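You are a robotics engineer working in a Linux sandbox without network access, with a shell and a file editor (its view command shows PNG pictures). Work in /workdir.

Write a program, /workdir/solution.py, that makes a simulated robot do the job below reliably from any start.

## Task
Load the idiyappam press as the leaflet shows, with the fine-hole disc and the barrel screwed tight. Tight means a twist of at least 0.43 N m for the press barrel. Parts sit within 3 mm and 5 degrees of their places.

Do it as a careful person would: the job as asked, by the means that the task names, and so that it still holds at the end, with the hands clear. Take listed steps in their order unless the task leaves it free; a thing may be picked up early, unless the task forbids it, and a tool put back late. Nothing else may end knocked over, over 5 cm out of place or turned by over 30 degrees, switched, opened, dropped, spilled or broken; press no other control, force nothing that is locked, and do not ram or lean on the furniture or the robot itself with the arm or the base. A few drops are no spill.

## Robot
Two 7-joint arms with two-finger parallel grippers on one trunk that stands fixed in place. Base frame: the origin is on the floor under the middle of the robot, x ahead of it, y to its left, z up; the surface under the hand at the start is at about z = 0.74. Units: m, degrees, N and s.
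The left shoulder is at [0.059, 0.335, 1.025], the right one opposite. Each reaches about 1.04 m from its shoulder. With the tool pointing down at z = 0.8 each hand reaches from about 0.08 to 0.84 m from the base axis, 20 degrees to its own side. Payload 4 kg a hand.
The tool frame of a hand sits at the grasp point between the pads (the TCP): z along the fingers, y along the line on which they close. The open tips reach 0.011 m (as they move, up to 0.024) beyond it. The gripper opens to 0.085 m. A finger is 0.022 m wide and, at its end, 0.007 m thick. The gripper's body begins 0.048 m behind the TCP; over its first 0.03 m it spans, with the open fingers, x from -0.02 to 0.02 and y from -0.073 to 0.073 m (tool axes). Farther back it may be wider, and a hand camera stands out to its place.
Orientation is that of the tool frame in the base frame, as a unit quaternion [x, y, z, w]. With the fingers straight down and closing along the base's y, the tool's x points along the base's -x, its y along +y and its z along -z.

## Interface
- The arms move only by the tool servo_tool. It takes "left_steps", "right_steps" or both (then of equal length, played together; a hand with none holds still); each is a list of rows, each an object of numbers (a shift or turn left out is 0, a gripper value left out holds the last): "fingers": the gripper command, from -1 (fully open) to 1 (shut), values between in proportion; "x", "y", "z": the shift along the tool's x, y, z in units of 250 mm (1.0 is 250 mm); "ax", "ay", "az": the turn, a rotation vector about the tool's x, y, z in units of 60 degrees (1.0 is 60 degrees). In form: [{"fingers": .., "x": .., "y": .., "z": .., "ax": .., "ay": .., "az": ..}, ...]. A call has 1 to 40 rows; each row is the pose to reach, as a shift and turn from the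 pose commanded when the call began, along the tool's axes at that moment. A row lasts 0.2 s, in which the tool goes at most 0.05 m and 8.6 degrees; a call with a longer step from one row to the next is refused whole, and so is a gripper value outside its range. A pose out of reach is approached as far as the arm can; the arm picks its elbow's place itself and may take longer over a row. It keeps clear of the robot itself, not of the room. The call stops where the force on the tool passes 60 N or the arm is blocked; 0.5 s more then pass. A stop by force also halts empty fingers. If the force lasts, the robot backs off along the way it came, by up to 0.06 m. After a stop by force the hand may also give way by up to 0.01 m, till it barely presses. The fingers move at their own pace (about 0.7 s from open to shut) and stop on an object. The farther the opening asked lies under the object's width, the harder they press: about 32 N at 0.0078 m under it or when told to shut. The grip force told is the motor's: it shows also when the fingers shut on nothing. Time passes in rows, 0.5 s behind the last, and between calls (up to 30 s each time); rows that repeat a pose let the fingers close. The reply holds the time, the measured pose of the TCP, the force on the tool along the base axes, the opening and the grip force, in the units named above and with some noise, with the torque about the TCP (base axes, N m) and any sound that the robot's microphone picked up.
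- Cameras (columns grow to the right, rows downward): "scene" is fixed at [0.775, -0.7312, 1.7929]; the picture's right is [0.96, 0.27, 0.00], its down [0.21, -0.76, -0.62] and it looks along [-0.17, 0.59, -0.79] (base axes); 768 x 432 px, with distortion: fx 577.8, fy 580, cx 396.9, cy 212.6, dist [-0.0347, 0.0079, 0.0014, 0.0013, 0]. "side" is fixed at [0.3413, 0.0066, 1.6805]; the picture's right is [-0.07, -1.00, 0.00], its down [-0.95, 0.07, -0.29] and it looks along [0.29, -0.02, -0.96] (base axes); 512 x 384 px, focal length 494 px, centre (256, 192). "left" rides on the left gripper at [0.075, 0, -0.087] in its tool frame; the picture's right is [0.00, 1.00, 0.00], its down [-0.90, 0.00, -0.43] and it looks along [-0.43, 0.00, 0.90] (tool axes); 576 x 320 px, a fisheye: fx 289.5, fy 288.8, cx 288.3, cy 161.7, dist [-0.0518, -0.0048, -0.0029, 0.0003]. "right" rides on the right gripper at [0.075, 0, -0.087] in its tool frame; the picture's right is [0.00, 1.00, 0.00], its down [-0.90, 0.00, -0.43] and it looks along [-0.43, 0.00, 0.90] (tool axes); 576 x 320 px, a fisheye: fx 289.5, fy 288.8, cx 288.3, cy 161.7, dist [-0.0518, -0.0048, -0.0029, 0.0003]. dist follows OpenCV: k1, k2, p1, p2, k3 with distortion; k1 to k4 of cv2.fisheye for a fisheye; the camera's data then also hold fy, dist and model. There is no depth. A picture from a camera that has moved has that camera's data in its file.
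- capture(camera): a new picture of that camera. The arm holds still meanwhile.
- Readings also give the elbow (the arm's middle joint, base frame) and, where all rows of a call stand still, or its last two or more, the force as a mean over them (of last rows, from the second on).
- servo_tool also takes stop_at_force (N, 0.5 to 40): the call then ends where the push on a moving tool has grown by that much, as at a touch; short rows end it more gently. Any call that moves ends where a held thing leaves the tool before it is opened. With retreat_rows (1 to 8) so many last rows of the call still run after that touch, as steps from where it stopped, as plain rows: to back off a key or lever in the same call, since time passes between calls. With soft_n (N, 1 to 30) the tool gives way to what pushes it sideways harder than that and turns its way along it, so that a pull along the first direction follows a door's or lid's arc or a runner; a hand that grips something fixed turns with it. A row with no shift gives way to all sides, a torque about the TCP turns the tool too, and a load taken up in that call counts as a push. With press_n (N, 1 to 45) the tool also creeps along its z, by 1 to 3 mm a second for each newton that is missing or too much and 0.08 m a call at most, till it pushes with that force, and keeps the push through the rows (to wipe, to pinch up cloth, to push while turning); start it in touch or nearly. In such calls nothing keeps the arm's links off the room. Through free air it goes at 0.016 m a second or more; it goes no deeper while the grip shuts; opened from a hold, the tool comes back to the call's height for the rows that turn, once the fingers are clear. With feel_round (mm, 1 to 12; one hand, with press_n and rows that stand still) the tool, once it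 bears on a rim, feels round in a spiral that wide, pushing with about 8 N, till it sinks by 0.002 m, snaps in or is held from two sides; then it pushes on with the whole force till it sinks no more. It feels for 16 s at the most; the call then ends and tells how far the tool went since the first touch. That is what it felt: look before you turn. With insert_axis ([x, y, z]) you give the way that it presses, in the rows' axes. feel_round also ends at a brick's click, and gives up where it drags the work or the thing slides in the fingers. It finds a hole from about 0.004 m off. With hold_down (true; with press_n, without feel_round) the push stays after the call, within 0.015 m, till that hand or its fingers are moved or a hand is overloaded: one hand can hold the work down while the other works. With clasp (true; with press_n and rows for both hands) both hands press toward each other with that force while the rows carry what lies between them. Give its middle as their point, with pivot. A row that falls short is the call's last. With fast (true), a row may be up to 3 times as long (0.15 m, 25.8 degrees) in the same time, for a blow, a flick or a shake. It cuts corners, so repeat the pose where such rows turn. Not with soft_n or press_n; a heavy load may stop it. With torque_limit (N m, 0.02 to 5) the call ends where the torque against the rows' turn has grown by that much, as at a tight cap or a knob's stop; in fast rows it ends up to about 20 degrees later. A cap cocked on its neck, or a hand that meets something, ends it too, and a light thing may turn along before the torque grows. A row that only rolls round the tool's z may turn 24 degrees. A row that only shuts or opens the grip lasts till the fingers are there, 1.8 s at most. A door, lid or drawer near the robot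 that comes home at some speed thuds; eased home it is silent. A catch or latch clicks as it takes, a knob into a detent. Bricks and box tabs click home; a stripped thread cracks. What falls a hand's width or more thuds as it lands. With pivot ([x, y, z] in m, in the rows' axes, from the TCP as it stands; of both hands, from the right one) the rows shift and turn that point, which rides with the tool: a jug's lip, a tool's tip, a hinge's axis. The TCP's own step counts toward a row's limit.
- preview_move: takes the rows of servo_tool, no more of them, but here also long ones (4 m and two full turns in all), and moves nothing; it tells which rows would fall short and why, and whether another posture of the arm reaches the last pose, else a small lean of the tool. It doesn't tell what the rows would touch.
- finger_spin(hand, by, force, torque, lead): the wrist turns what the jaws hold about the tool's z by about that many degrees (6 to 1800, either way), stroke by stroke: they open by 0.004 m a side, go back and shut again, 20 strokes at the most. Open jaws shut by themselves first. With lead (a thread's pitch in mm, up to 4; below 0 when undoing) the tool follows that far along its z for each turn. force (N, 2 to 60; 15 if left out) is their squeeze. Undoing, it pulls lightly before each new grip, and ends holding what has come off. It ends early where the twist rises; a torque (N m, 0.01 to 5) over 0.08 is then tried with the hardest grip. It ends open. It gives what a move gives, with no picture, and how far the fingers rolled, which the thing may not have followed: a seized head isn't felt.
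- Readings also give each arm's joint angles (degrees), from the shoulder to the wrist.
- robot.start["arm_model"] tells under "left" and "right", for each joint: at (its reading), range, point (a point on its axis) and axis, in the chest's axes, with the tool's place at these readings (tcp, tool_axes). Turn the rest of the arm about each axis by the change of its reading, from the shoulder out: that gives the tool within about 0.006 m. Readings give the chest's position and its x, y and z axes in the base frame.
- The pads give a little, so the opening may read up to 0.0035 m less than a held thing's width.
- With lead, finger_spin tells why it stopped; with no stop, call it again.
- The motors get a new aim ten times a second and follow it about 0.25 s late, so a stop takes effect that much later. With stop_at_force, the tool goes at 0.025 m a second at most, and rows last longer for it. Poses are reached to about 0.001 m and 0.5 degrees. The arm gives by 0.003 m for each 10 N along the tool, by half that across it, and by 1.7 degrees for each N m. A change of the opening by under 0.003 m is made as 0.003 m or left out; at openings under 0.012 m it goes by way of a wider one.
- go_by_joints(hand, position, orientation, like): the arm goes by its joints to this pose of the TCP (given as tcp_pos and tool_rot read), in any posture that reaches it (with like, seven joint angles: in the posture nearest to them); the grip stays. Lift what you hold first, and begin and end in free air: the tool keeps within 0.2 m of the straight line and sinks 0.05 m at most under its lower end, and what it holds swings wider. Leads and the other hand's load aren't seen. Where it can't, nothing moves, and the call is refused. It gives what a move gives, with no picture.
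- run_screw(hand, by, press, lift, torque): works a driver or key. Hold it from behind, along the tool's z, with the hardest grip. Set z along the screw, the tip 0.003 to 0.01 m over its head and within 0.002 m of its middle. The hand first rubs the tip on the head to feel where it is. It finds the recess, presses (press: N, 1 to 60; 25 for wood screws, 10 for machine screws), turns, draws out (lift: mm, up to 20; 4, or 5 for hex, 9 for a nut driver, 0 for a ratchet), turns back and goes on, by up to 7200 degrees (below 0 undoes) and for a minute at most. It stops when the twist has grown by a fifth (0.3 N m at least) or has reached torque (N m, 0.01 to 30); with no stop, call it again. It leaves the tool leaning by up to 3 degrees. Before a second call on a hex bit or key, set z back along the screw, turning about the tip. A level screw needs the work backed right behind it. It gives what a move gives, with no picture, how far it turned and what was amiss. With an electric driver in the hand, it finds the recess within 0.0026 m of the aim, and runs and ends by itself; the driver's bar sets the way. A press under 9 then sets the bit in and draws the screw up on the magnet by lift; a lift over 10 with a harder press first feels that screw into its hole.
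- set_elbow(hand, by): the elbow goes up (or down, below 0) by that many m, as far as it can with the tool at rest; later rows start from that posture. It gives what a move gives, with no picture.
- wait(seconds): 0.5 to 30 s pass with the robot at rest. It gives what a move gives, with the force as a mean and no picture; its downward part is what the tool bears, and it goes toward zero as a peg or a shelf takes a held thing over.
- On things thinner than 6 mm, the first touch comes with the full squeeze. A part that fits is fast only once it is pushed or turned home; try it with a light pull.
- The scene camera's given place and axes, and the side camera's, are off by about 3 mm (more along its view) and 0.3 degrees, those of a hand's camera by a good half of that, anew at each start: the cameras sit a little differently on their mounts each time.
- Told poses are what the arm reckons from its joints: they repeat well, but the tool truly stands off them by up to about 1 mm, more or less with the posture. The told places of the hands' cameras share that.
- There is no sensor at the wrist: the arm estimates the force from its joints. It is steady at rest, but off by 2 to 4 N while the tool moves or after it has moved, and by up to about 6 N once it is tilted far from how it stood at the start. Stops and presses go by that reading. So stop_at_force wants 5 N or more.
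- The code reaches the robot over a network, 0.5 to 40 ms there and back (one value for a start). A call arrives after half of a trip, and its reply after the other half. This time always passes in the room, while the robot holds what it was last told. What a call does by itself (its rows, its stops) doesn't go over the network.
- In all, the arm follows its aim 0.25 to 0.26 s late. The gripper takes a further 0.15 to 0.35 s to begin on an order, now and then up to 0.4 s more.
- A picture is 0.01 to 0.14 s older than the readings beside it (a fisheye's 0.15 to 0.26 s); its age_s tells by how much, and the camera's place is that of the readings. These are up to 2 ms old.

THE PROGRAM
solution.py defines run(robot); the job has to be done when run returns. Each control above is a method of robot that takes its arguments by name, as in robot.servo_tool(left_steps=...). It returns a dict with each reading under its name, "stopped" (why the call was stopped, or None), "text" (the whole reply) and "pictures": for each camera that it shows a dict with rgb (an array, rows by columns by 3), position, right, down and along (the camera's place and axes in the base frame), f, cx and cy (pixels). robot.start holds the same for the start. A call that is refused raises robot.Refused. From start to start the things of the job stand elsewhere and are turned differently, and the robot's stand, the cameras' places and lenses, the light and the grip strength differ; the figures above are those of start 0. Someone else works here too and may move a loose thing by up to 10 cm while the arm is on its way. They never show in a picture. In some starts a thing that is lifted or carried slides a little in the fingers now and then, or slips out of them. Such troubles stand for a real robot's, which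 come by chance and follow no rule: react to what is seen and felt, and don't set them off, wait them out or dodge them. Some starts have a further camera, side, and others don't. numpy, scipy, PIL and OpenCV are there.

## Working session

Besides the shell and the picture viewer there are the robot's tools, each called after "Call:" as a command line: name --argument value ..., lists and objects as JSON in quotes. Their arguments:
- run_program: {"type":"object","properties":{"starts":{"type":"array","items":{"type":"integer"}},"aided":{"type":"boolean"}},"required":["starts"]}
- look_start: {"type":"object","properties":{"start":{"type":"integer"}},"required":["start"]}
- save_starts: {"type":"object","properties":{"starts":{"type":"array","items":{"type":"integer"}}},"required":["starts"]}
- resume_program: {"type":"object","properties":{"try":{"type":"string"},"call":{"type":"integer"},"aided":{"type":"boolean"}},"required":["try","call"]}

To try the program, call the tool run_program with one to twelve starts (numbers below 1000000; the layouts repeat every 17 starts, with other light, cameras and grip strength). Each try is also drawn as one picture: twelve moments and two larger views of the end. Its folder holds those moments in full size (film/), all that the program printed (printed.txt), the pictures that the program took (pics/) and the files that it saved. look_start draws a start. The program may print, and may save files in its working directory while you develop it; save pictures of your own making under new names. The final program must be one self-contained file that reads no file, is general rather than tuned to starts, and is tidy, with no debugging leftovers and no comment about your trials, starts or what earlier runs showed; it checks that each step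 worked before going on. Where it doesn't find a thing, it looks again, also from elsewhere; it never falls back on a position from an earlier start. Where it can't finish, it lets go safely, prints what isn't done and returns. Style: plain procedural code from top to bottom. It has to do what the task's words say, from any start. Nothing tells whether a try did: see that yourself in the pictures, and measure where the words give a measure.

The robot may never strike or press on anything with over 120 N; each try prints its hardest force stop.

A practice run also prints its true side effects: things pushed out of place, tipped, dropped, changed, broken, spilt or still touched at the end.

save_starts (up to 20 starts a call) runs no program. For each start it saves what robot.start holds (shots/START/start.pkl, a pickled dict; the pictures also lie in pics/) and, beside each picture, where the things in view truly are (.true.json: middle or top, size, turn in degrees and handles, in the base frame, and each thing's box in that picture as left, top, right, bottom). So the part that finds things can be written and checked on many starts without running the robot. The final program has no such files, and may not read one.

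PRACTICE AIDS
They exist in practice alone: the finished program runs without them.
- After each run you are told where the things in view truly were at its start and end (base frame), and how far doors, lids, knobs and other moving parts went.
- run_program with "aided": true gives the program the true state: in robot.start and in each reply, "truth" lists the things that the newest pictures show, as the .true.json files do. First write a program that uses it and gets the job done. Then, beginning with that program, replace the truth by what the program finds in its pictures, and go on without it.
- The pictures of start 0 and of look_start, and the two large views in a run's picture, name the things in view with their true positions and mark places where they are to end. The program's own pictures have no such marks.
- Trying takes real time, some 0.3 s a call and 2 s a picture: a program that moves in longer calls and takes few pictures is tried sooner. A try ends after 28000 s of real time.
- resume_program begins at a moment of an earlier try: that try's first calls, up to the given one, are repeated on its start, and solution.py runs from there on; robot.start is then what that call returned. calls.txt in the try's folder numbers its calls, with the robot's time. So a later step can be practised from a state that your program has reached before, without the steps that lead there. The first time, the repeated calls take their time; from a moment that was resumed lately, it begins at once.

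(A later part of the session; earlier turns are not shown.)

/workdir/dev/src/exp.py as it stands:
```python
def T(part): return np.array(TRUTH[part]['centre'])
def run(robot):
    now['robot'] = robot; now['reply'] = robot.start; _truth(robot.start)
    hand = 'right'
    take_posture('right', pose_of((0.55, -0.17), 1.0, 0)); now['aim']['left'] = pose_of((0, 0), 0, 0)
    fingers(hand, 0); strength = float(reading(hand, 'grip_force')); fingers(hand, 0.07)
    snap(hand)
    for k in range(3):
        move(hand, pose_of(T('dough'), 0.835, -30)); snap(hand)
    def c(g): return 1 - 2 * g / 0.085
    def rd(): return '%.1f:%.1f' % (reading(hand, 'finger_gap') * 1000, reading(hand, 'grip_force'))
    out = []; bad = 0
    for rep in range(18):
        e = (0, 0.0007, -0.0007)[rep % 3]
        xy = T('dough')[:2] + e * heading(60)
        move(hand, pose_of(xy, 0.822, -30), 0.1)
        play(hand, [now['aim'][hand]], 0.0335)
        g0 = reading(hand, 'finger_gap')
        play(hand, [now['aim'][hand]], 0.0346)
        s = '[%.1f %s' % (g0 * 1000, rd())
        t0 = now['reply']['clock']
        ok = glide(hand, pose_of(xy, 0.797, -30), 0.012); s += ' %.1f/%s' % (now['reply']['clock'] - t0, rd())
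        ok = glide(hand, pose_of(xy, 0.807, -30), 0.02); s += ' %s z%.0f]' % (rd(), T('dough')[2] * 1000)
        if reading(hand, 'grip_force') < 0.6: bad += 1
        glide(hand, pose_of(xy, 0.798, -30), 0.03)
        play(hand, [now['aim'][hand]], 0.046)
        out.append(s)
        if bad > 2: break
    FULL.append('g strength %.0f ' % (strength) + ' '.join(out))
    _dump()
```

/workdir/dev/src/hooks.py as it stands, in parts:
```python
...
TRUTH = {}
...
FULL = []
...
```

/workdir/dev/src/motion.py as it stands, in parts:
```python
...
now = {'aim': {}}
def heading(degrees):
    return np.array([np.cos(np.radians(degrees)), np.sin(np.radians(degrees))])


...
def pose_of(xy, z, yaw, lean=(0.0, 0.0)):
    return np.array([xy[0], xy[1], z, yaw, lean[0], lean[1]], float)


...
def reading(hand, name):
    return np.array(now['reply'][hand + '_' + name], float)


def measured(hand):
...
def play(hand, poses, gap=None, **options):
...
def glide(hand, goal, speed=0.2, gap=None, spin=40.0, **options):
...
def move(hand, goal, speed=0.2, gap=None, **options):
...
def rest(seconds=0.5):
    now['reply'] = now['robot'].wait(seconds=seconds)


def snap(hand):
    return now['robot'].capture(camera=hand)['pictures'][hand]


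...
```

```bash
cd /workdir/runs; for s in 027_*; do echo $s; grep "^g " $s/full.txt; done
```

```text
027_start21
g strength 34 [33.7 33.7:0.1 2.9/34.3:2.5 34.0:1.7 z768] [33.2 33.2:0.0 2.9/34.3:3.9 33.7:1.3 z769] [34.0 34.0:0.2 2.9/34.3:2.8 34.3:1.2 z778] [33.2 33.2:0.1 2.9/34.0:3.1 33.7:1.3 z769] [33.7 33.7:0.0 2.9/34.3:2.7 34.0:1.1 z778] [33.2 33.2:0.0 2.9/34.0:2.4 33.7:2.0 z769] [33.7 33.7:0.1 2.9/34.3:2.5 34.0:0.8 z777] [34.0 34.0:0.1 2.9/34.8:2.5 34.3:0.7 z778] [33.2 33.2:0.0 2.9/34.0:2.1 33.7:1.3 z769] [34.0 34.0:0.0 3.0/34.3:2.9 34.3:0.6 z778] [33.2 33.2:0.1 2.9/34.0:3.4 33.7:1.2 z768] [33.7 33.7:0.1 2.9/34.3:2.4 34.0:1.3 z778] [33.2 33.2:0.1 3.0/33.7:2.5 33.2:1.1 z768] [33.7 33.7:0.1 3.0/34.3:3.1 34.0:1.0 z777] [34.0 34.0:0.0 3.0/34.3:2.1 34.3:1.2 z778] [33.2 33.2:0.0 3.0/34.0:2.7 33.7:1.0 z777] [33.7 33.7:0.0 2.9/34.3:3.1 34.0:1.1 z778] [34.0 34.0:0.0 2.9/34.3:2.0 34.3:1.2 z778]
027_start4
g strength 32 [33.6 33.6:0.1 2.9/34.4:2.5 34.0:1.1 z770] [33.2 33.2:0.1 3.0/33.6:1.8 33.6:1.5 z769] [34.0 34.0:0.0 2.9/34.4:1.9 34.0:1.2 z778] [33.2 33.2:0.0 2.9/34.0:1.8 33.6:1.2 z768] [33.6 33.6:0.0 2.9/34.4:2.0 34.0:1.1 z778] [34.0 34.0:0.1 3.0/34.8:2.7 34.4:1.0 z778] [33.2 33.2:0.2 2.9/34.0:2.2 33.6:0.7 z769] [34.0 34.0:0.1 2.9/34.4:2.4 34.4:1.2 z778] [33.2 33.2:0.1 2.9/34.0:1.9 33.6:1.2 z768] [33.6 33.6:0.1 2.9/34.4:2.4 34.0:0.8 z778] [33.2 33.2:0.0 2.9/34.0:2.2 33.6:1.5 z768] [34.0 34.0:0.0 2.9/34.4:2.6 34.0:0.7 z778] [33.2 33.2:0.1 2.9/33.6:0.9 33.6:1.3 z768] [33.6 33.6:0.0 2.9/34.4:1.9 34.0:1.5 z777] [34.0 34.0:0.0 2.9/34.4:1.8 34.4:1.2 z777] [33.2 33.2:0.2 2.9/33.6:1.8 33.6:1.8 z768] [34.0 34.0:0.0 2.9/34.4:2.6 34.0:0.7 z777] [33.2 33.2:0.1 2.9/34.0:2.4 33.6:0.7 z769]
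027_start6
g strength 31 [33.7 33.7:0.1 3.0/34.3:1.2 34.3:1.5 z769] [33.3 33.3:0.0 2.9/34.0:1.5 34.0:1.7 z769] [34.0 34.0:0.1 3.0/34.3:2.0 34.3:1.1 z778] [33.3 33.3:0.2 2.9/33.7:1.8 33.7:1.5 z768] [33.3 33.3:0.0 2.9/34.0:2.6 33.7:1.5 z768] [33.7 33.7:0.0 2.9/34.3:2.5 34.0:1.1 z777] [33.3 33.3:0.0 2.9/33.7:1.9 34.0:2.0 z767] [33.7 33.7:0.1 2.9/34.3:1.8 34.0:1.4 z768] [33.3 33.3:0.1 2.9/34.0:2.3 34.0:1.6 z768] [34.0 34.0:0.1 3.0/34.7:2.9 34.3:1.0 z777] [33.3 33.3:0.0 3.0/34.0:3.2 33.7:0.5 z769] [34.0 34.0:0.0 2.9/34.3:2.8 34.3:0.9 z777] [33.3 33.3:0.1 2.9/34.0:2.4 33.7:1.0 z768] [34.0 34.0:0.1 3.0/34.3:1.8 34.3:1.0 z768] [33.7 33.7:0.1 2.9/34.0:3.0 34.0:0.6 z776] [34.0 34.0:0.0 2.9/34.3:2.4 34.3:1.5 z776] [33.3 33.3:0.0 2.9/33.7:1.3 34.0:1.7 z767] [33.7 33.7:0.1 3.0/34.3:3.1 34.0:0.7 z777]
```

```bash
cd /workdir/runs; grep -c STOP 027_*/full.txt; sed -n 8,30p 027_start21/full.txt | cut -c1-200
```

```text
027_start21/full.txt:0
027_start4/full.txt:0
027_start6/full.txt:0
    13.2 R aim [ 0.603 -0.19   0.822] [-30.   0.   0.] err [-0.6 -0.3  0.5] [-0.   0.2 -0.2] gap 0.0337 0.1 F [-0.3, -0.3, 0.3] Mz -0.03 j7 114.3   
    16.1 R aim [ 0.603 -0.19   0.797] [-30.   0.   0.] err [1.  0.4 6.3] [ 0.1  0.4 -0.1] gap 0.0343 2.5 F [-1.1, 1.2, 10.7] Mz -0.15 j7 113.6   
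    17.4 R aim [ 0.603 -0.19   0.807] [-30.   0.   0.] err [ 0.1 -1.1  0.9] [-0.   0.1 -0.1] gap 0.034 1.7 F [-0.5, 0.9, 2.2] Mz -0.14 j7 113.9   
    18.5 R aim [ 0.603 -0.19   0.798] [-30.   0.   0.] err [ 0.6 -0.8  2.3] [ 0.1  0.2 -0.2] gap 0.0343 2.9 F [0.0, 1.6, 3.9] Mz -0.05 j7 113.6   
    19.6 R aim [ 0.603 -0.19   0.798] [-30.   0.   0.] err [ 0.1 -0.8  0.1] [ 0.1  0.2 -0.2] gap 0.0464 0.0 F [-0.6, 0.9, 0.8] Mz -0.08 j7 113.5   
    20.7 R aim [ 0.6033 -0.1894  0.822 ] [-30.   0.   0.] err [ 0.2 -0.8  0.6] [ 0.1  0.2 -0.2] gap 0.0464 0.1 F [-0.8, 0.4, 1.0] Mz 0.04 j7 114.3   
    21.9 R aim [ 0.6033 -0.1894  0.822 ] [-30.   0.   0.] err [ 0.2 -0.7  0.6] [ 0.1  0.2 -0.2] gap 0.0332 0.2 F [-0.8, 0.4, 0.9] Mz 0.06 j7 114.3   
    22.6 R aim [ 0.6033 -0.1894  0.822 ] [-30.   0.   0.] err [ 0.2 -0.7  0.6] [ 0.1  0.2 -0.2] gap 0.0332 0.0 F [-0.7, 0.4, 0.9] Mz 0.04 j7 114.3   
    25.5 R aim [ 0.6033 -0.1894  0.797 ] [-30.   0.   0.] err [ 1.6 -0.5  6.3] [0.1 0.6 0.1] gap 0.0343 3.9 F [0.8, 1.1, 9.7] Mz -0.2 j7 113.6   
    26.8 R aim [ 0.6033 -0.1894  0.807 ] [-30.   0.   0.] err [-0.3 -0.5  0. ] [ 0.1  0.2 -0.1] gap 0.0337 1.3 F [0.3, 2.4, 0.1] Mz -0.24 j7 113.7   
    27.9 R aim [ 0.6033 -0.1894  0.798 ] [-30.   0.   0.] err [0.7 0.1 2.4] [ 0.1  0.3 -0.1] gap 0.034 2.6 F [-0.7, 2.4, 3.6] Mz -0.11 j7 113.4   
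    29.0 R aim [ 0.6033 -0.1894  0.798 ] [-30.   0.   0.] err [-0.4 -0.6  0.2] [ 0.1  0.3 -0.1] gap 0.0461 0.1 F [-0.3, 0.9, 2.3] Mz -0.08 j7 113.3   
    30.1 R aim [ 0.6027 -0.1896  0.822 ] [-30.   0.   0.] err [-0.4 -0.7  0.5] [ 0.1  0.4 -0.1] gap 0.0461 0.1 F [-0.6, 1.6, 1.2] Mz -0.02 j7 114.1   
    31.2 R aim [ 0.6027 -0.1896  0.822 ] [-30.   0.   0.] err [-0.1 -0.5  0.5] [ 0.1 -0.1  0. ] gap 0.034 0.1 F [0.1, 2.0, 1.1] Mz -0.06 j7 114.5   
    32.0 R aim [ 0.6027 -0.1896  0.822 ] [-30.   0.   0.] err [-0.1 -0.5  0.5] [ 0.1 -0.1  0. ] gap 0.034 0.2 F [0.1, 2.1, 1.1] Mz -0.07 j7 114.5   
    34.9 R aim [ 0.6027 -0.1896  0.797 ] [-30.   0.   0.] err [0.1 0.  1.5] [ 0.1 -0.1  0.1] gap 0.0343 2.8 F [1.4, 1.9, 4.1] Mz -0.01 j7 113.7   
    36.2 R aim [ 0.6027 -0.1896  0.807 ] [-30.   0.   0.] err [-0.2 -0.3 -0.1] [ 0.1 -0.1  0. ] gap 0.0343 1.2 F [-0.2, 0.7, -1.0] Mz -0.06 j7 114.0   
    37.3 R aim [ 0.6027 -0.1896  0.798 ] [-30.   0.   0.] err [ 0.  -0.4  0.5] [ 0.1 -0.1  0. ] gap 0.0343 1.3 F [-0.2, 0.7, 0.6] Mz -0.04 j7 113.7   
    38.4 R aim [ 0.6027 -0.1896  0.798 ] [-30.   0.   0.] err [ 0.  -0.4  0.6] [ 0.1 -0.1  0. ] gap 0.0461 0.0 F [-0.2, 0.6, 1.3] Mz -0.02 j7 113.7   
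    39.5 R aim [ 0.603 -0.19   0.822] [-30.   0.   0.] err [-0.3 -0.3  1. ] [ 0.1 -0.1  0. ] gap 0.0461 0.1 F [0.2, 1.4, -0.2] Mz -0.13 j7 114.5   
    40.6 R aim [ 0.603 -0.19   0.822] [-30.   0.   0.] err [-0.4 -0.3  0.9] [ 0.1 -0.1  0. ] gap 0.0332 0.1 F [0.2, 1.4, -0.1] Mz -0.12 j7 114.6   
    41.4 R aim [ 0.603 -0.19   0.822] [-30.   0.   0.] err [-0.4 -0.3  0.9] [ 0.1 -0.1  0. ] gap 0.0332 0.1 F [0.1, 1.3, -0.1] Mz -0.13 j7 114.6   
    44.3 R aim [ 0.603 -0.19   0.797] [-30.   0.   0.] err [1.3 0.1 6.2] [0.1 0.3 0.3] gap 0.034 3.1 F [-0.5, 0.8, 10.3] Mz -0.05 j7 113.9   
```

```bash
cd /workdir; python3 - <<'EOF'
s=open('dev/src/exp.py').read()
a=s.index("    out = []; bad = 0"); b=s.index("    FULL.append")
s=s[:a]+'''    out = []; bad = 0
    for rep, e in enumerate((0, 1, -1, 1.5, -1.5, 2, -2, 0)):
        target = (0.0346, 0.0352)[rep == 7]
        snap(hand)
        xy = T('dough')[:2] + e / 1000 * heading(60)
        move(hand, pose_of(xy, 0.824, -30), 0.1)
        for k in range(4):
            play(hand, [now['aim'][hand]], target + 0.008 + 0.001 * k)
            play(hand, [now['aim'][hand]], target)
            g0 = reading(hand, 'finger_gap')
            if abs(g0 - target) < 0.00035: break
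        play(hand, [now['aim'][hand]], g0 + 0.0009)
        s = '\\n[e%.1f k%d %.1f %s' % (e, k, g0 * 1000, rd())
        t0 = now['reply']['clock']; f0 = reading(hand, 'contact_force')[2]
        ok = glide(hand, pose_of(xy, 0.798, -30), 0.012); s += ' %.1f/%s F%.1f dz%.1f t%s' % (now['reply']['clock'] - t0, rd(), reading(hand, 'contact_force')[2] - f0, 1000 * (measured(hand)[2] - 0.798), TRUTH['dough']['tilt'])
        def st(): return ' | %s d%.1f t%s' % (rd(), (measured(hand)[2] - T('dough')[2]) * 1000, TRUTH['dough']['tilt'])
        ok = glide(hand, pose_of(xy, 0.82, -30), 0.03); s += st()
        glide(hand, pose_of(xy + [-0.03, 0], 0.82, -30), 0.1); glide(hand, pose_of(xy, 0.82, -30), 0.1); s += st()
        rest(6); s += st()
        if rep == 0: snap(hand, 'held dough')
        d = measured(hand)[2] - T('dough')[2]
        glide(hand, pose_of(xy, 0.7705 + min(d, 0.045), -30), 0.03)
        play(hand, [now['aim'][hand]], 0.046)
        move(hand, pose_of(xy, 0.824, -30), 0.1)
        out.append(s)
'''+s[b:]
open('dev/src/exp.py','w').write(s)
EOF
cat dev/src/motion.py dev/src/hooks.py dev/src/exp.py > solution.py
```

```text
(no output)
```

Call:
run_program --starts '[0,21,6]' --aided true

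```text
start 0: the program ran to its end; ended at 184 s after 122 calls; force stops 0; side effects: none; picture: runs/028_start0/film.png
truly, at the start (base frame, m): press ring middle [0.661, 0.002, 0.751], turned -84.0 degrees; fine-hole disc middle [0.603, 0.219, 0.757], turned -95.0 degrees; dough roll middle [0.621, -0.192, 0.77], turned -91.0 degrees; press plunger middle [0.72, -0.233, 0.795], turned -91.0 degrees; press barrel middle [0.707, 0.21, 0.791], turned -95.0 degrees; star disc middle [0.609, 0.289, 0.757], turned -95.0 degrees; slot disc middle [0.597, 0.149, 0.757], turned -95.0 degrees; blue tray middle [0.657, 0.214, 0.748], turned -95.0 degrees; green tray middle [0.675, -0.232, 0.745], turned -91.0 degrees
truly, at the end (base frame, m): press ring middle [0.661, 0.002, 0.751], turned -84.0 degrees; fine-hole disc middle [0.603, 0.219, 0.757], turned -95.0 degrees; dough roll middle [0.594, -0.291, 0.77], turned -75.0 degrees; press plunger middle [0.72, -0.233, 0.795], turned -91.0 degrees; press barrel middle [0.707, 0.21, 0.791], turned -95.0 degrees; green tray middle [0.675, -0.232, 0.745], turned -91.0 degrees; star disc middle [0.609, 0.289, 0.757], turned -95.0 degrees; slot disc middle [0.597, 0.149, 0.757], turned -95.0 degrees; blue tray middle [0.657, 0.214, 0.748], turned -95.0 degrees; leaflet middle [0.918, -0.028, 0.873], turned -91.0 degrees

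start 21: the program ran to its end; ended at 198 s after 139 calls; force stops 0; side effects: none; picture: runs/028_start21/film.png
truly, at the start (base frame, m): press ring middle [0.645, 0.004, 0.751], turned -89.0 degrees; fine-hole disc middle [0.602, 0.178, 0.757], turned -80.0 degrees; dough roll middle [0.603, -0.19, 0.77], turned -88.0 degrees; press plunger middle [0.704, -0.226, 0.795], turned -88.0 degrees; press barrel middle [0.705, 0.195, 0.791], turned -80.0 degrees; slot disc middle [0.614, 0.109, 0.757], turned -80.0 degrees; star disc middle [0.59, 0.247, 0.757], turned -80.0 degrees; blue tray middle [0.656, 0.187, 0.748], turned -80.0 degrees; green tray middle [0.659, -0.228, 0.745], turned -88.0 degrees
truly, at the end (base frame, m): press ring middle [0.645, 0.004, 0.751], turned -89.0 degrees; fine-hole disc middle [0.602, 0.178, 0.757], turned -80.0 degrees; dough roll middle [0.61, -0.182, 0.77], turned -93.0 degrees; press plunger middle [0.704, -0.226, 0.795], turned -88.0 degrees; press barrel middle [0.705, 0.195, 0.791], turned -80.0 degrees; green tray middle [0.659, -0.228, 0.745], turned -88.0 degrees; slot disc middle [0.614, 0.109, 0.757], turned -80.0 degrees; star disc middle [0.59, 0.247, 0.757], turned -80.0 degrees; blue tray middle [0.656, 0.187, 0.748], turned -80.0 degrees; leaflet middle [0.904, -0.029, 0.873], turned -88.0 degrees

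start 6: the program ran to its end; ended at 204 s after 140 calls; force stops 0; side effects: none; picture: runs/028_start6/film.png
truly, at the start (base frame, m): press ring middle [0.711, -0.038, 0.751], turned -109.0 degrees; fine-hole disc middle [0.65, 0.216, 0.757], turned -105.0 degrees; dough roll middle [0.667, -0.18, 0.77], turned -93.0 degrees; press plunger middle [0.765, -0.226, 0.795], turned -93.0 degrees; press barrel middle [0.751, 0.189, 0.791], turned -105.0 degrees; slot disc middle [0.631, 0.148, 0.757], turned -105.0 degrees; star disc middle [0.668, 0.284, 0.757], turned -105.0 degrees; blue tray middle [0.703, 0.202, 0.748], turned -105.0 degrees; green tray middle [0.72, -0.224, 0.745], turned -93.0 degrees
truly, at the end (base frame, m): press ring middle [0.711, -0.038, 0.751], turned -109.0 degrees; fine-hole disc middle [0.65, 0.216, 0.757], turned -105.0 degrees; dough roll middle [0.72, -0.157, 0.77], turned -93.0 degrees; press plunger middle [0.765, -0.226, 0.795], turned -93.0 degrees; press barrel middle [0.751, 0.189, 0.791], turned -105.0 degrees; green tray middle [0.72, -0.224, 0.745], turned -93.0 degrees; slot disc middle [0.631, 0.148, 0.757], turned -105.0 degrees; star disc middle [0.668, 0.284, 0.757], turned -105.0 degrees; leaflet middle [0.981, 0.002, 0.873], turned -89.0 degrees; blue tray middle [0.703, 0.202, 0.748], turned -105.0 degrees
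```

```bash
cd /workdir/runs; for s in 028_*; do echo $s; grep "^\[e\|^g " $s/full.txt; done
```

```text
028_start0
g strength 26 
[e0.0 k0 34.8 34.8:0.1 2.9/35.6:1.9 F1.6 dz0.8 t0 | 34.8:0.1 d51.0 t0 | 34.8:0.2 d50.2 t0 | 34.8:0.1 d50.2 t0 
[e1.0 k0 34.8 34.8:0.1 2.9/35.6:1.3 F2.0 dz0.7 t0 | 35.2:0.7 d28.5 t0 | 35.2:1.1 d30.0 t0 | 35.2:1.1 d30.2 t0 
[e-1.0 k0 34.4 34.4:0.0 3.0/34.8:1.7 F2.3 dz0.9 t0 | 34.8:0.6 d28.6 t0 | 34.8:1.1 d28.9 t0 | 34.8:0.5 d29.2 t0 
[e1.5 k0 34.4 34.4:0.1 2.9/35.2:1.6 F0.7 dz0.4 t0 | 34.8:1.1 d28.1 t0 | 34.8:0.9 d28.4 t0 | 34.8:1.0 d28.8 t0 
[e-1.5 k0 34.8 34.8:0.1 3.0/35.6:1.2 F2.4 dz0.9 t0 | 35.2:0.8 d28.8 t0 | 34.8:0.1 d49.9 t0 | 34.8:0.0 d50.3 t0 
[e2.0 k0 34.8 34.8:0.0 2.9/35.2:0.1 F0.1 dz0.7 t0 | 35.2:0.9 d28.4 t0 | 34.8:0.0 d49.4 t0 | 34.8:0.0 d49.9 t0 
[e-2.0 k3 35.2 35.2:0.1 2.9/35.6:0.9 F2.6 dz0.5 t0 | 35.6:1.3 d28.8 t0 | 35.2:0.0 d50.3 t0 | 35.2:0.0 d50.6 t0 
[e0.0 k0 35.2 35.2:0.1 3.0/35.6:0.6 F0.7 dz0.9 t0 | 35.2:0.1 d50.5 t0 | 35.2:0.1 d50.1 t0 | 35.2:0.0 d50.4 t0
028_start21
g strength 34 
[e0.0 k0 34.8 34.8:0.1 2.9/35.2:1.6 F2.8 dz1.1 t0 | 34.8:0.0 d50.9 t0 | 34.8:0.1 d50.4 t0 | 34.8:0.2 d50.5 t0 
[e1.0 k0 34.8 34.8:0.0 2.9/35.2:1.6 F1.4 dz0.9 t0 | 34.8:0.1 d50.3 t0 | 34.8:0.0 d50.2 t0 | 34.8:0.1 d50.4 t0 
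[e-1.0 k0 34.8 34.8:0.1 3.0/35.2:2.1 F1.8 dz0.7 t0 | 35.2:0.4 d28.1 t0 | 35.2:0.7 d29.0 t0 | 35.2:1.3 d29.2 t0 
[e1.5 k0 34.8 34.8:0.0 2.9/35.2:1.4 F3.1 dz0.5 t0 | 35.2:0.1 d50.3 t1 | 34.8:0.1 d50.1 t0 | 34.8:0.1 d50.4 t0 
[e-1.5 k3 35.2 35.2:0.1 2.9/35.5:1.8 F2.6 dz0.5 t0 | 35.2:1.2 d28.4 t0 | 35.2:0.0 d50.2 t0 | 35.2:0.0 d50.3 t0 
[e2.0 k3 35.2 35.2:0.0 2.9/35.2:1.3 F1.8 dz0.6 t0 | 35.2:0.0 d50.6 t0 | 35.2:0.1 d50.4 t0 | 35.2:0.1 d50.6 t0 
[e-2.0 k3 35.2 35.2:0.0 2.9/35.2:1.1 F3.5 dz0.8 t0 | 35.2:0.0 d50.5 t0 | 35.2:0.1 d50.2 t0 | 35.2:0.0 d50.4 t0 
[e0.0 k3 34.8 34.8:0.1 2.9/35.2:1.5 F1.9 dz0.4 t0 | 35.2:1.1 d28.2 t0 | 35.2:1.0 d28.9 t0 | 35.2:1.0 d29.0 t0
028_start6
g strength 31 
[e0.0 k0 34.7 34.7:0.0 2.9/35.3:1.5 F2.7 dz-0.2 t0 | 35.3:1.3 d27.9 t0 | 35.3:1.3 d27.7 t0 | 35.3:1.1 d27.8 t0 
[e1.0 k3 35.3 35.3:0.1 3.0/35.6:2.0 F2.7 dz0.5 t0 | 35.3:1.6 d28.0 t0 | 35.3:0.6 d28.1 t0 | 35.3:1.0 d28.2 t0 
[e-1.0 k0 34.3 34.3:0.0 2.9/34.7:2.4 F4.2 dz0.6 t0 | 34.7:1.2 d28.0 t0 | 34.7:1.4 d28.1 t0 | 34.7:0.6 d28.5 t0 
[e1.5 k0 34.3 34.3:0.1 2.9/35.3:1.7 F5.6 dz0.7 t0 | 34.7:1.1 d28.5 t0 | 34.7:1.3 d28.3 t0 | 34.7:1.1 d28.2 t0 
[e-1.5 k0 34.7 34.7:0.0 2.9/35.6:2.3 F4.4 dz0.1 t0 | 35.3:1.3 d27.4 t0 | 35.3:1.1 d28.3 t0 | 35.3:1.5 d28.4 t0 
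[e2.0 k3 35.3 35.3:0.0 3.0/35.6:1.4 F2.8 dz-0.1 t0 | 35.6:0.8 d28.5 t0 | 35.3:0.1 d49.2 t0 | 35.3:0.2 d49.7 t0 
[e-2.0 k3 34.0 34.0:0.1 3.0/34.7:2.1 F4.0 dz0.2 t1 | 34.3:0.7 d27.7 t1 | 34.3:0.8 d28.0 t0 | 34.3:1.0 d28.3 t0 
[e0.0 k3 35.6 35.6:0.1 2.9/36.0:0.9 F2.8 dz0.5 t0 | 36.0:0.7 d29.0 t0 | 36.0:0.4 d33.3 t0 | 36.0:0.6 d33.6 t0
```

```bash
cd /workdir; python3 - <<'EOF'
s=open('dev/src/exp.py').read()
a=s.index("    out = []; bad = 0"); b=s.index("    FULL.append")
s=s[:a]+'''    out = []; bad = 0
    move(hand, pose_of(T('dough'), 0.799, -30))
    for rep in range(36):
        play(hand, [now['aim'][hand]], 0.048)
        play(hand, [now['aim'][hand]], 0.0392)
        g0 = reading(hand, 'finger_gap')
        t0 = now['reply']['clock']
        asks = np.r_[np.linspace(0.0380, 0.0372, 3), np.linspace(0.0372, 0.0352, 3), np.linspace(0.0352, 0.0342, 5)]
        now['reply'] = robot.servo_tool(right_steps=[{'fingers': c(g), 'z': -0.001 * ((len(asks) - 1 - i) % 2)} for i, g in enumerate(asks)])
        s = '%.1f>%.1f/%s' % (g0 * 1000, now['reply']['clock'] - t0, rd())
        out.append(s)
        if reading(hand, 'grip_force') < 0.6: bad += 1
        if bad > 2: break
    play(hand, [now['aim'][hand]], 0.048)
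'''+s[b:]
open('dev/src/exp.py','w').write(s)
EOF
cat dev/src/motion.py dev/src/hooks.py dev/src/exp.py > solution.py
```

```text
(no output)
```

Call:
run_program --starts '[4,21,6,10]' --aided true

```text
start 4: the program ran to its end; ended at 108 s after 66 calls; force stops 0; side effects: none; picture: runs/029_start4/film.png
truly, at the start (base frame, m): press ring middle [0.645, 0.004, 0.751], turned -89.0 degrees; fine-hole disc middle [0.602, 0.178, 0.757], turned -80.0 degrees; dough roll middle [0.603, -0.19, 0.77], turned -88.0 degrees; press plunger middle [0.704, -0.226, 0.795], turned -88.0 degrees; press barrel middle [0.705, 0.196, 0.791], turned -80.0 degrees; star disc middle [0.59, 0.247, 0.757], turned -80.0 degrees; slot disc middle [0.614, 0.109, 0.757], turned -80.0 degrees; blue tray middle [0.656, 0.187, 0.748], turned -80.0 degrees; green tray middle [0.659, -0.228, 0.745], turned -88.0 degrees
truly, at the end (base frame, m): press ring middle [0.645, 0.004, 0.751], turned -89.0 degrees; fine-hole disc middle [0.602, 0.178, 0.757], turned -80.0 degrees; dough roll middle [0.603, -0.19, 0.77], turned -91.0 degrees; press plunger middle [0.704, -0.226, 0.795], turned -88.0 degrees; press barrel middle [0.705, 0.196, 0.791], turned -80.0 degrees; green tray middle [0.659, -0.228, 0.745], turned -88.0 degrees; star disc middle [0.59, 0.247, 0.757], turned -80.0 degrees; slot disc middle [0.614, 0.109, 0.757], turned -80.0 degrees; blue tray middle [0.656, 0.187, 0.748], turned -80.0 degrees; leaflet middle [0.904, -0.029, 0.873], turned -88.0 degrees

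start 21: the program ran to its end; ended at 49 s after 34 calls; force stops 0; side effects: none; picture: runs/029_start21/film.png
truly, at the start (base frame, m): press ring middle [0.645, 0.004, 0.751], turned -89.0 degrees; fine-hole disc middle [0.602, 0.178, 0.757], turned -80.0 degrees; dough roll middle [0.603, -0.19, 0.77], turned -88.0 degrees; press plunger middle [0.704, -0.226, 0.795], turned -88.0 degrees; press barrel middle [0.705, 0.195, 0.791], turned -80.0 degrees; slot disc middle [0.614, 0.109, 0.757], turned -80.0 degrees; star disc middle [0.59, 0.247, 0.757], turned -80.0 degrees; blue tray middle [0.656, 0.187, 0.748], turned -80.0 degrees; green tray middle [0.659, -0.228, 0.745], turned -88.0 degrees
truly, at the end (base frame, m): press ring middle [0.645, 0.004, 0.751], turned -89.0 degrees; fine-hole disc middle [0.602, 0.178, 0.757], turned -80.0 degrees; dough roll middle [0.603, -0.19, 0.77], turned -89.0 degrees; press plunger middle [0.704, -0.226, 0.795], turned -88.0 degrees; press barrel middle [0.705, 0.195, 0.791], turned -80.0 degrees; green tray middle [0.659, -0.228, 0.745], turned -88.0 degrees; slot disc middle [0.614, 0.109, 0.757], turned -80.0 degrees; star disc middle [0.59, 0.247, 0.757], turned -80.0 degrees; blue tray middle [0.656, 0.187, 0.748], turned -80.0 degrees; leaflet middle [0.904, -0.029, 0.873], turned -88.0 degrees

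start 6: the program ran to its end; ended at 85 s after 54 calls; force stops 0; side effects: none; picture: runs/029_start6/film.png
truly, at the start (base frame, m): press ring middle [0.711, -0.038, 0.751], turned -109.0 degrees; fine-hole disc middle [0.65, 0.216, 0.757], turned -105.0 degrees; dough roll middle [0.667, -0.18, 0.77], turned -93.0 degrees; press plunger middle [0.765, -0.226, 0.795], turned -93.0 degrees; press barrel middle [0.751, 0.189, 0.791], turned -105.0 degrees; slot disc middle [0.631, 0.148, 0.757], turned -105.0 degrees; star disc middle [0.668, 0.284, 0.757], turned -105.0 degrees; blue tray middle [0.703, 0.202, 0.748], turned -105.0 degrees; green tray middle [0.72, -0.224, 0.745], turned -93.0 degrees
truly, at the end (base frame, m): press ring middle [0.711, -0.038, 0.751], turned -109.0 degrees; fine-hole disc middle [0.65, 0.216, 0.757], turned -105.0 degrees; dough roll middle [0.668, -0.18, 0.77], turned -93.0 degrees; press plunger middle [0.765, -0.226, 0.795], turned -93.0 degrees; press barrel middle [0.751, 0.189, 0.791], turned -105.0 degrees; green tray middle [0.72, -0.224, 0.745], turned -93.0 degrees; slot disc middle [0.631, 0.148, 0.757], turned -105.0 degrees; star disc middle [0.668, 0.284, 0.757], turned -105.0 degrees; blue tray middle [0.703, 0.202, 0.748], turned -105.0 degrees; leaflet middle [0.981, 0.002, 0.873], turned -89.0 degrees

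start 10: the program ran to its end; ended at 49 s after 33 calls; force stops 0; side effects: none; picture: runs/029_start10/film.png
truly, at the start (base frame, m): press ring middle [0.696, -0.036, 0.751], turned -84.0 degrees; fine-hole disc middle [0.658, 0.185, 0.757], turned -83.0 degrees; dough roll middle [0.668, -0.196, 0.77], turned -91.0 degrees; press plunger middle [0.767, -0.237, 0.795], turned -91.0 degrees; press barrel middle [0.762, 0.198, 0.791], turned -83.0 degrees; star disc middle [0.649, 0.254, 0.757], turned -83.0 degrees; slot disc middle [0.666, 0.115, 0.757], turned -83.0 degrees; blue tray middle [0.712, 0.192, 0.748], turned -83.0 degrees; green tray middle [0.722, -0.236, 0.745], turned -91.0 degrees
truly, at the end (base frame, m): press ring middle [0.696, -0.036, 0.751], turned -84.0 degrees; fine-hole disc middle [0.658, 0.185, 0.757], turned -83.0 degrees; dough roll middle [0.668, -0.195, 0.77], turned -91.0 degrees; press plunger middle [0.767, -0.237, 0.795], turned -91.0 degrees; press barrel middle [0.762, 0.198, 0.791], turned -83.0 degrees; green tray middle [0.722, -0.236, 0.745], turned -91.0 degrees; star disc middle [0.649, 0.254, 0.757], turned -83.0 degrees; slot disc middle [0.666, 0.115, 0.757], turned -83.0 degrees; blue tray middle [0.712, 0.192, 0.748], turned -83.0 degrees; leaflet middle [0.976, 0.002, 0.873], turned -92.0 degrees
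```

```bash
cd /workdir/runs; for s in 029_*; do echo $s; grep "^\[e\|^g " $s/full.txt; done
```

```text
029_start10
g strength 35 39.6>2.9/34.5:1.6 39.3>3.7/34.5:2.5 39.6>3.8/34.8:0.1 39.6>2.7/33.9:0.6 39.6>2.7/33.9:0.9 38.7>2.7/36.0:0.2 38.7>2.8/36.0:0.0
029_start21
g strength 30 39.3>2.7/33.2:2.4 39.3>3.2/43.5:0.1 39.3>2.7/34.3:1.4 39.3>3.5/36.0:4.6 39.3>3.1/36.4:2.0 38.8>2.8/34.8:0.1 39.6>2.7/34.0:0.4
029_start4
g strength 35 39.6>3.1/33.6:2.4 39.2>3.1/33.6:1.8 39.6>3.1/34.4:1.5 39.2>3.5/42.4:1.4 38.8>2.7/34.0:1.5 39.2>3.7/33.6:3.0 39.6>2.9/34.0:1.6 38.8>2.7/34.0:2.5 38.8>2.9/34.0:1.6 38.8>3.2/38.8:1.6 39.6>3.2/34.4:1.3 39.2>2.7/34.0:1.3 39.2>3.2/44.0:0.0 39.6>3.1/34.4:1.4 39.2>3.7/33.6:2.6 39.6>2.9/34.4:1.4 39.2>3.2/44.4:0.1 38.8>3.2/34.4:0.3
029_start6
g strength 28 39.6>3.8/34.7:1.2 38.9>3.0/34.0:1.5 38.9>2.8/34.0:1.6 39.6>2.8/34.0:1.7 39.3>3.7/34.7:1.6 39.6>3.8/41.3:1.7 39.6>2.8/34.0:1.8 38.9>3.3/33.3:3.3 39.3>3.1/34.7:1.9 39.6>2.7/34.0:1.4 38.9>3.4/34.7:0.4 39.6>2.7/34.0:1.1 38.9>2.7/36.0:0.1 38.9>2.7/36.0:0.2
```

```bash
cd /workdir; python3 - <<'EOF'
s=open('dev/src/exp.py').read()
a=s.index("    out = []; bad = 0"); b=s.index("    FULL.append")
s=s[:a]+'''    out = []; bad = 0
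    move(hand, pose_of(T('dough'), 0.799, -30))
    for rep in range(40):
        play(hand, [now['aim'][hand]], 0.048)
        play(hand, [now['aim'][hand]], 0.0390)
        g0 = reading(hand, 'finger_gap'); s = '%.1f' % (g0 * 1000)
        for g in (0.0372, 0.0342):
            t0 = now['reply']['clock']
            now['reply'] = robot.servo_tool(right_steps=[{'fingers': c(g)}])
            dt = now['reply']['clock'] - t0
            s += '>%s%s' % ('!%.1f/' % dt if not 0.85 < dt < 1.45 else '', rd() if g < 0.036 else '%.1f' % (1000 * reading(hand, 'finger_gap')))
        out.append(s)
        if reading(hand, 'grip_force') < 0.6: bad += 1
        if bad > 4: break
    play(hand, [now['aim'][hand]], 0.048)
'''+s[b:]
open('dev/src/exp.py','w').write(s)
EOF
cat dev/src/motion.py dev/src/hooks.py dev/src/exp.py > solution.py
```

```text
(no output)
```

Call:
run_program --starts '[4,21,6,10]' --aided true

```text
start 4: the program ran to its end; ended at 122 s after 116 calls; force stops 0; side effects: press dough broken; picture: runs/030_start4/film.png
truly, at the start (base frame, m): press ring middle [0.645, 0.004, 0.751], turned -89.0 degrees; fine-hole disc middle [0.602, 0.178, 0.757], turned -80.0 degrees; dough roll middle [0.603, -0.19, 0.77], turned -88.0 degrees; press plunger middle [0.704, -0.226, 0.795], turned -88.0 degrees; press barrel middle [0.705, 0.196, 0.791], turned -80.0 degrees; star disc middle [0.59, 0.247, 0.757], turned -80.0 degrees; slot disc middle [0.614, 0.109, 0.757], turned -80.0 degrees; blue tray middle [0.656, 0.187, 0.748], turned -80.0 degrees; green tray middle [0.659, -0.228, 0.745], turned -88.0 degrees
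truly, at the end (base frame, m): press ring middle [0.645, 0.004, 0.751], turned -89.0 degrees; fine-hole disc middle [0.602, 0.178, 0.757], turned -80.0 degrees; dough roll middle [0.603, -0.19, 0.77], turned -91.0 degrees; press plunger middle [0.704, -0.226, 0.795], turned -88.0 degrees; press barrel middle [0.705, 0.196, 0.791], turned -80.0 degrees; green tray middle [0.659, -0.228, 0.745], turned -88.0 degrees; star disc middle [0.59, 0.247, 0.757], turned -80.0 degrees; slot disc middle [0.614, 0.109, 0.757], turned -80.0 degrees; blue tray middle [0.656, 0.187, 0.748], turned -80.0 degrees; leaflet middle [0.904, -0.029, 0.873], turned -88.0 degrees

start 21: the program ran to its end; ended at 93 s after 89 calls; force stops 0; side effects: press dough broken; picture: runs/030_start21/film.png
truly, at the start (base frame, m): press ring middle [0.645, 0.004, 0.751], turned -89.0 degrees; fine-hole disc middle [0.602, 0.178, 0.757], turned -80.0 degrees; dough roll middle [0.603, -0.19, 0.77], turned -88.0 degrees; press plunger middle [0.704, -0.226, 0.795], turned -88.0 degrees; press barrel middle [0.705, 0.195, 0.791], turned -80.0 degrees; slot disc middle [0.614, 0.109, 0.757], turned -80.0 degrees; star disc middle [0.59, 0.247, 0.757], turned -80.0 degrees; blue tray middle [0.656, 0.187, 0.748], turned -80.0 degrees; green tray middle [0.659, -0.228, 0.745], turned -88.0 degrees
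truly, at the end (base frame, m): press ring middle [0.645, 0.004, 0.751], turned -89.0 degrees; fine-hole disc middle [0.602, 0.178, 0.757], turned -80.0 degrees; dough roll middle [0.603, -0.189, 0.77], turned -89.0 degrees; press plunger middle [0.704, -0.226, 0.795], turned -88.0 degrees; press barrel middle [0.705, 0.195, 0.791], turned -80.0 degrees; green tray middle [0.659, -0.228, 0.745], turned -88.0 degrees; slot disc middle [0.614, 0.109, 0.757], turned -80.0 degrees; star disc middle [0.59, 0.247, 0.757], turned -80.0 degrees; blue tray middle [0.656, 0.187, 0.748], turned -80.0 degrees; leaflet middle [0.904, -0.029, 0.873], turned -88.0 degrees

start 6: the program ran to its end; ended at 184 s after 172 calls; force stops 0; side effects: none; picture: runs/030_start6/film.png
truly, at the start (base frame, m): press ring middle [0.711, -0.038, 0.751], turned -109.0 degrees; fine-hole disc middle [0.65, 0.216, 0.757], turned -105.0 degrees; dough roll middle [0.667, -0.18, 0.77], turned -93.0 degrees; press plunger middle [0.765, -0.226, 0.795], turned -93.0 degrees; press barrel middle [0.751, 0.189, 0.791], turned -105.0 degrees; slot disc middle [0.631, 0.148, 0.757], turned -105.0 degrees; star disc middle [0.668, 0.284, 0.757], turned -105.0 degrees; blue tray middle [0.703, 0.202, 0.748], turned -105.0 degrees; green tray middle [0.72, -0.224, 0.745], turned -93.0 degrees
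truly, at the end (base frame, m): press ring middle [0.711, -0.038, 0.751], turned -109.0 degrees; fine-hole disc middle [0.65, 0.216, 0.757], turned -105.0 degrees; dough roll middle [0.667, -0.181, 0.77], turned -93.0 degrees; press plunger middle [0.765, -0.226, 0.795], turned -93.0 degrees; press barrel middle [0.751, 0.189, 0.791], turned -105.0 degrees; green tray middle [0.72, -0.224, 0.745], turned -93.0 degrees; slot disc middle [0.631, 0.148, 0.757], turned -105.0 degrees; star disc middle [0.668, 0.284, 0.757], turned -105.0 degrees; blue tray middle [0.703, 0.202, 0.748], turned -105.0 degrees; leaflet middle [0.981, 0.002, 0.873], turned -89.0 degrees

start 10: the program ran to its end; ended at 184 s after 172 calls; force stops 0; side effects: none; picture: runs/030_start10/film.png
truly, at the start (base frame, m): press ring middle [0.696, -0.036, 0.751], turned -84.0 degrees; fine-hole disc middle [0.658, 0.185, 0.757], turned -83.0 degrees; dough roll middle [0.668, -0.196, 0.77], turned -91.0 degrees; press plunger middle [0.767, -0.237, 0.795], turned -91.0 degrees; press barrel middle [0.762, 0.198, 0.791], turned -83.0 degrees; star disc middle [0.649, 0.254, 0.757], turned -83.0 degrees; slot disc middle [0.666, 0.115, 0.757], turned -83.0 degrees; blue tray middle [0.712, 0.192, 0.748], turned -83.0 degrees; green tray middle [0.722, -0.236, 0.745], turned -91.0 degrees
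truly, at the end (base frame, m): press ring middle [0.696, -0.036, 0.751], turned -84.0 degrees; fine-hole disc middle [0.658, 0.185, 0.757], turned -83.0 degrees; dough roll middle [0.667, -0.196, 0.77], turned -93.0 degrees; press plunger middle [0.767, -0.237, 0.795], turned -91.0 degrees; press barrel middle [0.762, 0.198, 0.791], turned -83.0 degrees; green tray middle [0.722, -0.236, 0.745], turned -91.0 degrees; star disc middle [0.649, 0.254, 0.757], turned -83.0 degrees; slot disc middle [0.666, 0.115, 0.757], turned -83.0 degrees; blue tray middle [0.712, 0.192, 0.748], turned -83.0 degrees; leaflet middle [0.976, 0.002, 0.873], turned -92.0 degrees
```

```bash
cd /workdir/runs; for s in 030_*; do echo $s; grep "^\[e\|^g " $s/full.txt; done
```

```text
030_start10
g strength 26 39.3>36.3>33.9:1.9 38.7>!0.7/38.7>33.9:1.2 39.3>!0.8/39.3>34.5:1.5 39.6>36.9>33.9:1.5 39.3>!0.7/39.3>34.5:1.2 39.3>36.9>33.9:1.3 38.7>!0.7/38.7>34.5:1.1 39.3>36.3>33.9:1.6 38.7>!0.7/38.7>33.9:1.6 38.7>!0.7/38.7>34.5:0.6 39.3>36.9>33.9:0.6 38.7>!0.7/38.7>34.5:1.6 39.3>36.3>33.9:1.6 38.7>!0.7/38.7>33.9:1.7 39.3>36.3>33.9:1.6 38.7>!0.8/38.7>33.9:1.3 39.3>!0.7/39.3>34.5:1.3 39.3>36.9>33.9:1.2 38.7>!0.8/38.7>34.5:1.3 39.3>36.9>33.9:1.8 38.7>!0.7/38.7>34.5:1.6 39.3>36.3>33.9:1.1 38.7>!0.8/38.7>33.9:1.2 39.3>!0.7/39.3>34.5:0.8 39.6>36.9>33.9:1.1 38.7>!0.7/38.7>34.5:1.4 39.3>36.9>33.9:1.5 38.7>!0.8/38.7>34.5:1.4 39.3>36.9>33.9:1.2 38.7>!0.7/38.7>34.5:2.1 39.3>36.3>33.9:1.8 38.7>!0.7/38.7>34.5:2.0 39.3>36.3>33.9:1.5 38.7>!0.7/38.7>33.9:1.2 39.3>36.3>!1.5/33.6:1.7 38.7>!0.8/38.7>33.6:2.7 39.3>36.9>33.9:1.2 38.7>!0.8/38.7>34.5:1.6 39.3>36.3>33.9:1.3 38.7>!0.7/38.7>34.5:1.3
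030_start21
g strength 30 39.3>36.4>34.0:1.8 38.8>!0.8/38.8>34.3:2.2 39.3>36.4>33.2:2.1 39.3>36.4>34.0:1.9 38.8>!0.8/38.8>34.3:1.8 39.3>36.4>34.0:1.9 38.8>!0.8/38.8>34.3:1.8 39.3>36.7>33.2:1.8 39.3>36.4>34.0:1.8 38.8>!0.7/38.8>34.3:1.2 39.3>36.4>34.0:1.8 38.8>!0.7/38.8>34.3:1.7 39.3>36.7>!1.6/34.0:0.1 39.3>36.0>33.7:1.5 39.3>36.4>33.7:0.6 38.8>!0.7/38.8>34.8:0.1 38.8>!0.7/38.8>34.8:0.1 38.8>!0.7/38.8>34.8:0.0 38.8>!0.7/38.8>34.8:0.2
030_start4
g strength 32 38.8>!0.7/38.8>34.0:2.3 38.8>!0.7/38.8>34.4:1.5 39.2>36.4>34.0:1.6 38.8>!0.7/38.8>34.4:1.8 39.2>36.4>34.0:2.3 38.8>!0.7/38.8>34.4:1.6 39.2>36.4>34.0:1.0 38.8>!0.7/38.8>34.4:1.7 39.2>36.4>34.0:1.8 38.8>!0.7/38.8>34.4:1.6 39.2>36.4>34.0:1.5 38.8>!0.8/38.8>34.4:1.5 39.2>36.4>34.0:1.0 38.8>!0.7/38.8>34.4:1.6 39.2>36.4>34.0:1.5 38.8>!0.7/38.8>34.4:1.1 39.2>36.4>34.0:2.1 38.8>!0.7/38.8>34.4:2.2 39.2>36.4>34.0:1.9 38.8>!0.7/38.8>33.6:2.0 38.8>!0.7/38.8>33.6:2.0 39.6>36.8>!1.7/34.4:0.0 39.6>36.4>33.6:0.3 38.8>!0.7/38.8>34.8:0.1 38.8>!0.7/38.8>34.8:0.0 38.8>!0.7/38.8>34.8:0.0
030_start6
g strength 31 38.9>!0.7/38.9>33.7:1.8 39.6>37.0>34.0:1.3 39.3>!0.7/39.3>34.3:1.9 39.3>37.0>34.0:1.2 38.9>!0.7/38.9>34.3:1.9 39.3>37.0>34.0:1.8 38.9>!0.8/38.9>34.3:1.2 39.3>36.3>34.0:1.4 38.9>!0.8/38.9>34.3:1.8 39.3>36.3>34.0:1.4 38.9>!0.7/38.9>34.0:0.6 39.3>36.3>34.0:1.6 38.9>!0.7/38.9>34.0:1.0 39.3>36.3>34.0:1.7 38.9>!0.7/38.9>34.3:1.2 39.3>36.3>34.0:1.5 38.9>!0.8/38.9>34.3:1.0 39.3>36.3>34.0:1.6 38.9>!0.8/38.9>34.3:1.3 39.3>36.3>34.0:2.2 38.9>!0.8/38.9>34.3:1.3 39.3>36.3>34.0:1.6 38.9>!0.7/38.9>34.3:1.3 39.3>36.3>34.0:1.4 38.9>!0.7/38.9>34.3:1.5 39.3>36.3>34.0:0.8 38.9>!0.7/38.9>34.3:1.4 39.3>36.3>34.0:1.7 38.9>!0.7/38.9>34.3:1.7 39.3>36.3>34.0:1.3 38.9>!0.8/38.9>34.3:1.6 39.3>36.3>34.0:1.6 38.9>!0.7/38.9>34.3:1.7 39.3>36.3>34.0:2.2 38.9>!0.7/38.9>34.0:1.8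 39.3>36.3>34.0:1.7 38.9>!0.8/38.9>34.0:1.7 39.3>!0.7/39.3>34.3:1.4 39.6>37.0>34.0:1.6 39.3>!0.7/39.3>34.3:1.7
```

```bash
cd /workdir; python3 - <<'EOF'
s=open('dev/src/exp.py').read()
a=s.index("    out = []; bad = 0"); b=s.index("    FULL.append")
s=s[:a]+'''    out = []; bad = 0
    move(hand, pose_of(T('dough'), 0.799, -30)); base = now['aim'][hand].copy()
    for rep in range(44):
        p = base.copy(); p[:2] += heading(60) * 0.0015 * ((rep // 2) % 2)
        play(hand, [now['aim'][hand]], 0.046)
        play(hand, [p], 0.0425)
        play(hand, [p], 0.0388)
        g0 = reading(hand, 'finger_gap'); s = '%.1f' % (g0 * 1000)
        t0 = now['reply']['clock']
        now['reply'] = robot.servo_tool(right_steps=[{'fingers': c(0.0340)}])
        dt = now['reply']['clock'] - t0
        s += '>%s%s' % ('!%.1f/' % dt if not 0.85 < dt < 1.45 else '', rd())
        out.append(s)
        if reading(hand, 'grip_force') < 0.6: bad += 1
        if bad > 4: break
    play(hand, [now['aim'][hand]], 0.048)
'''+s[b:]
open('dev/src/exp.py','w').write(s)
EOF
cat dev/src/motion.py dev/src/hooks.py dev/src/exp.py > solution.py
```

```text
(no output)
```

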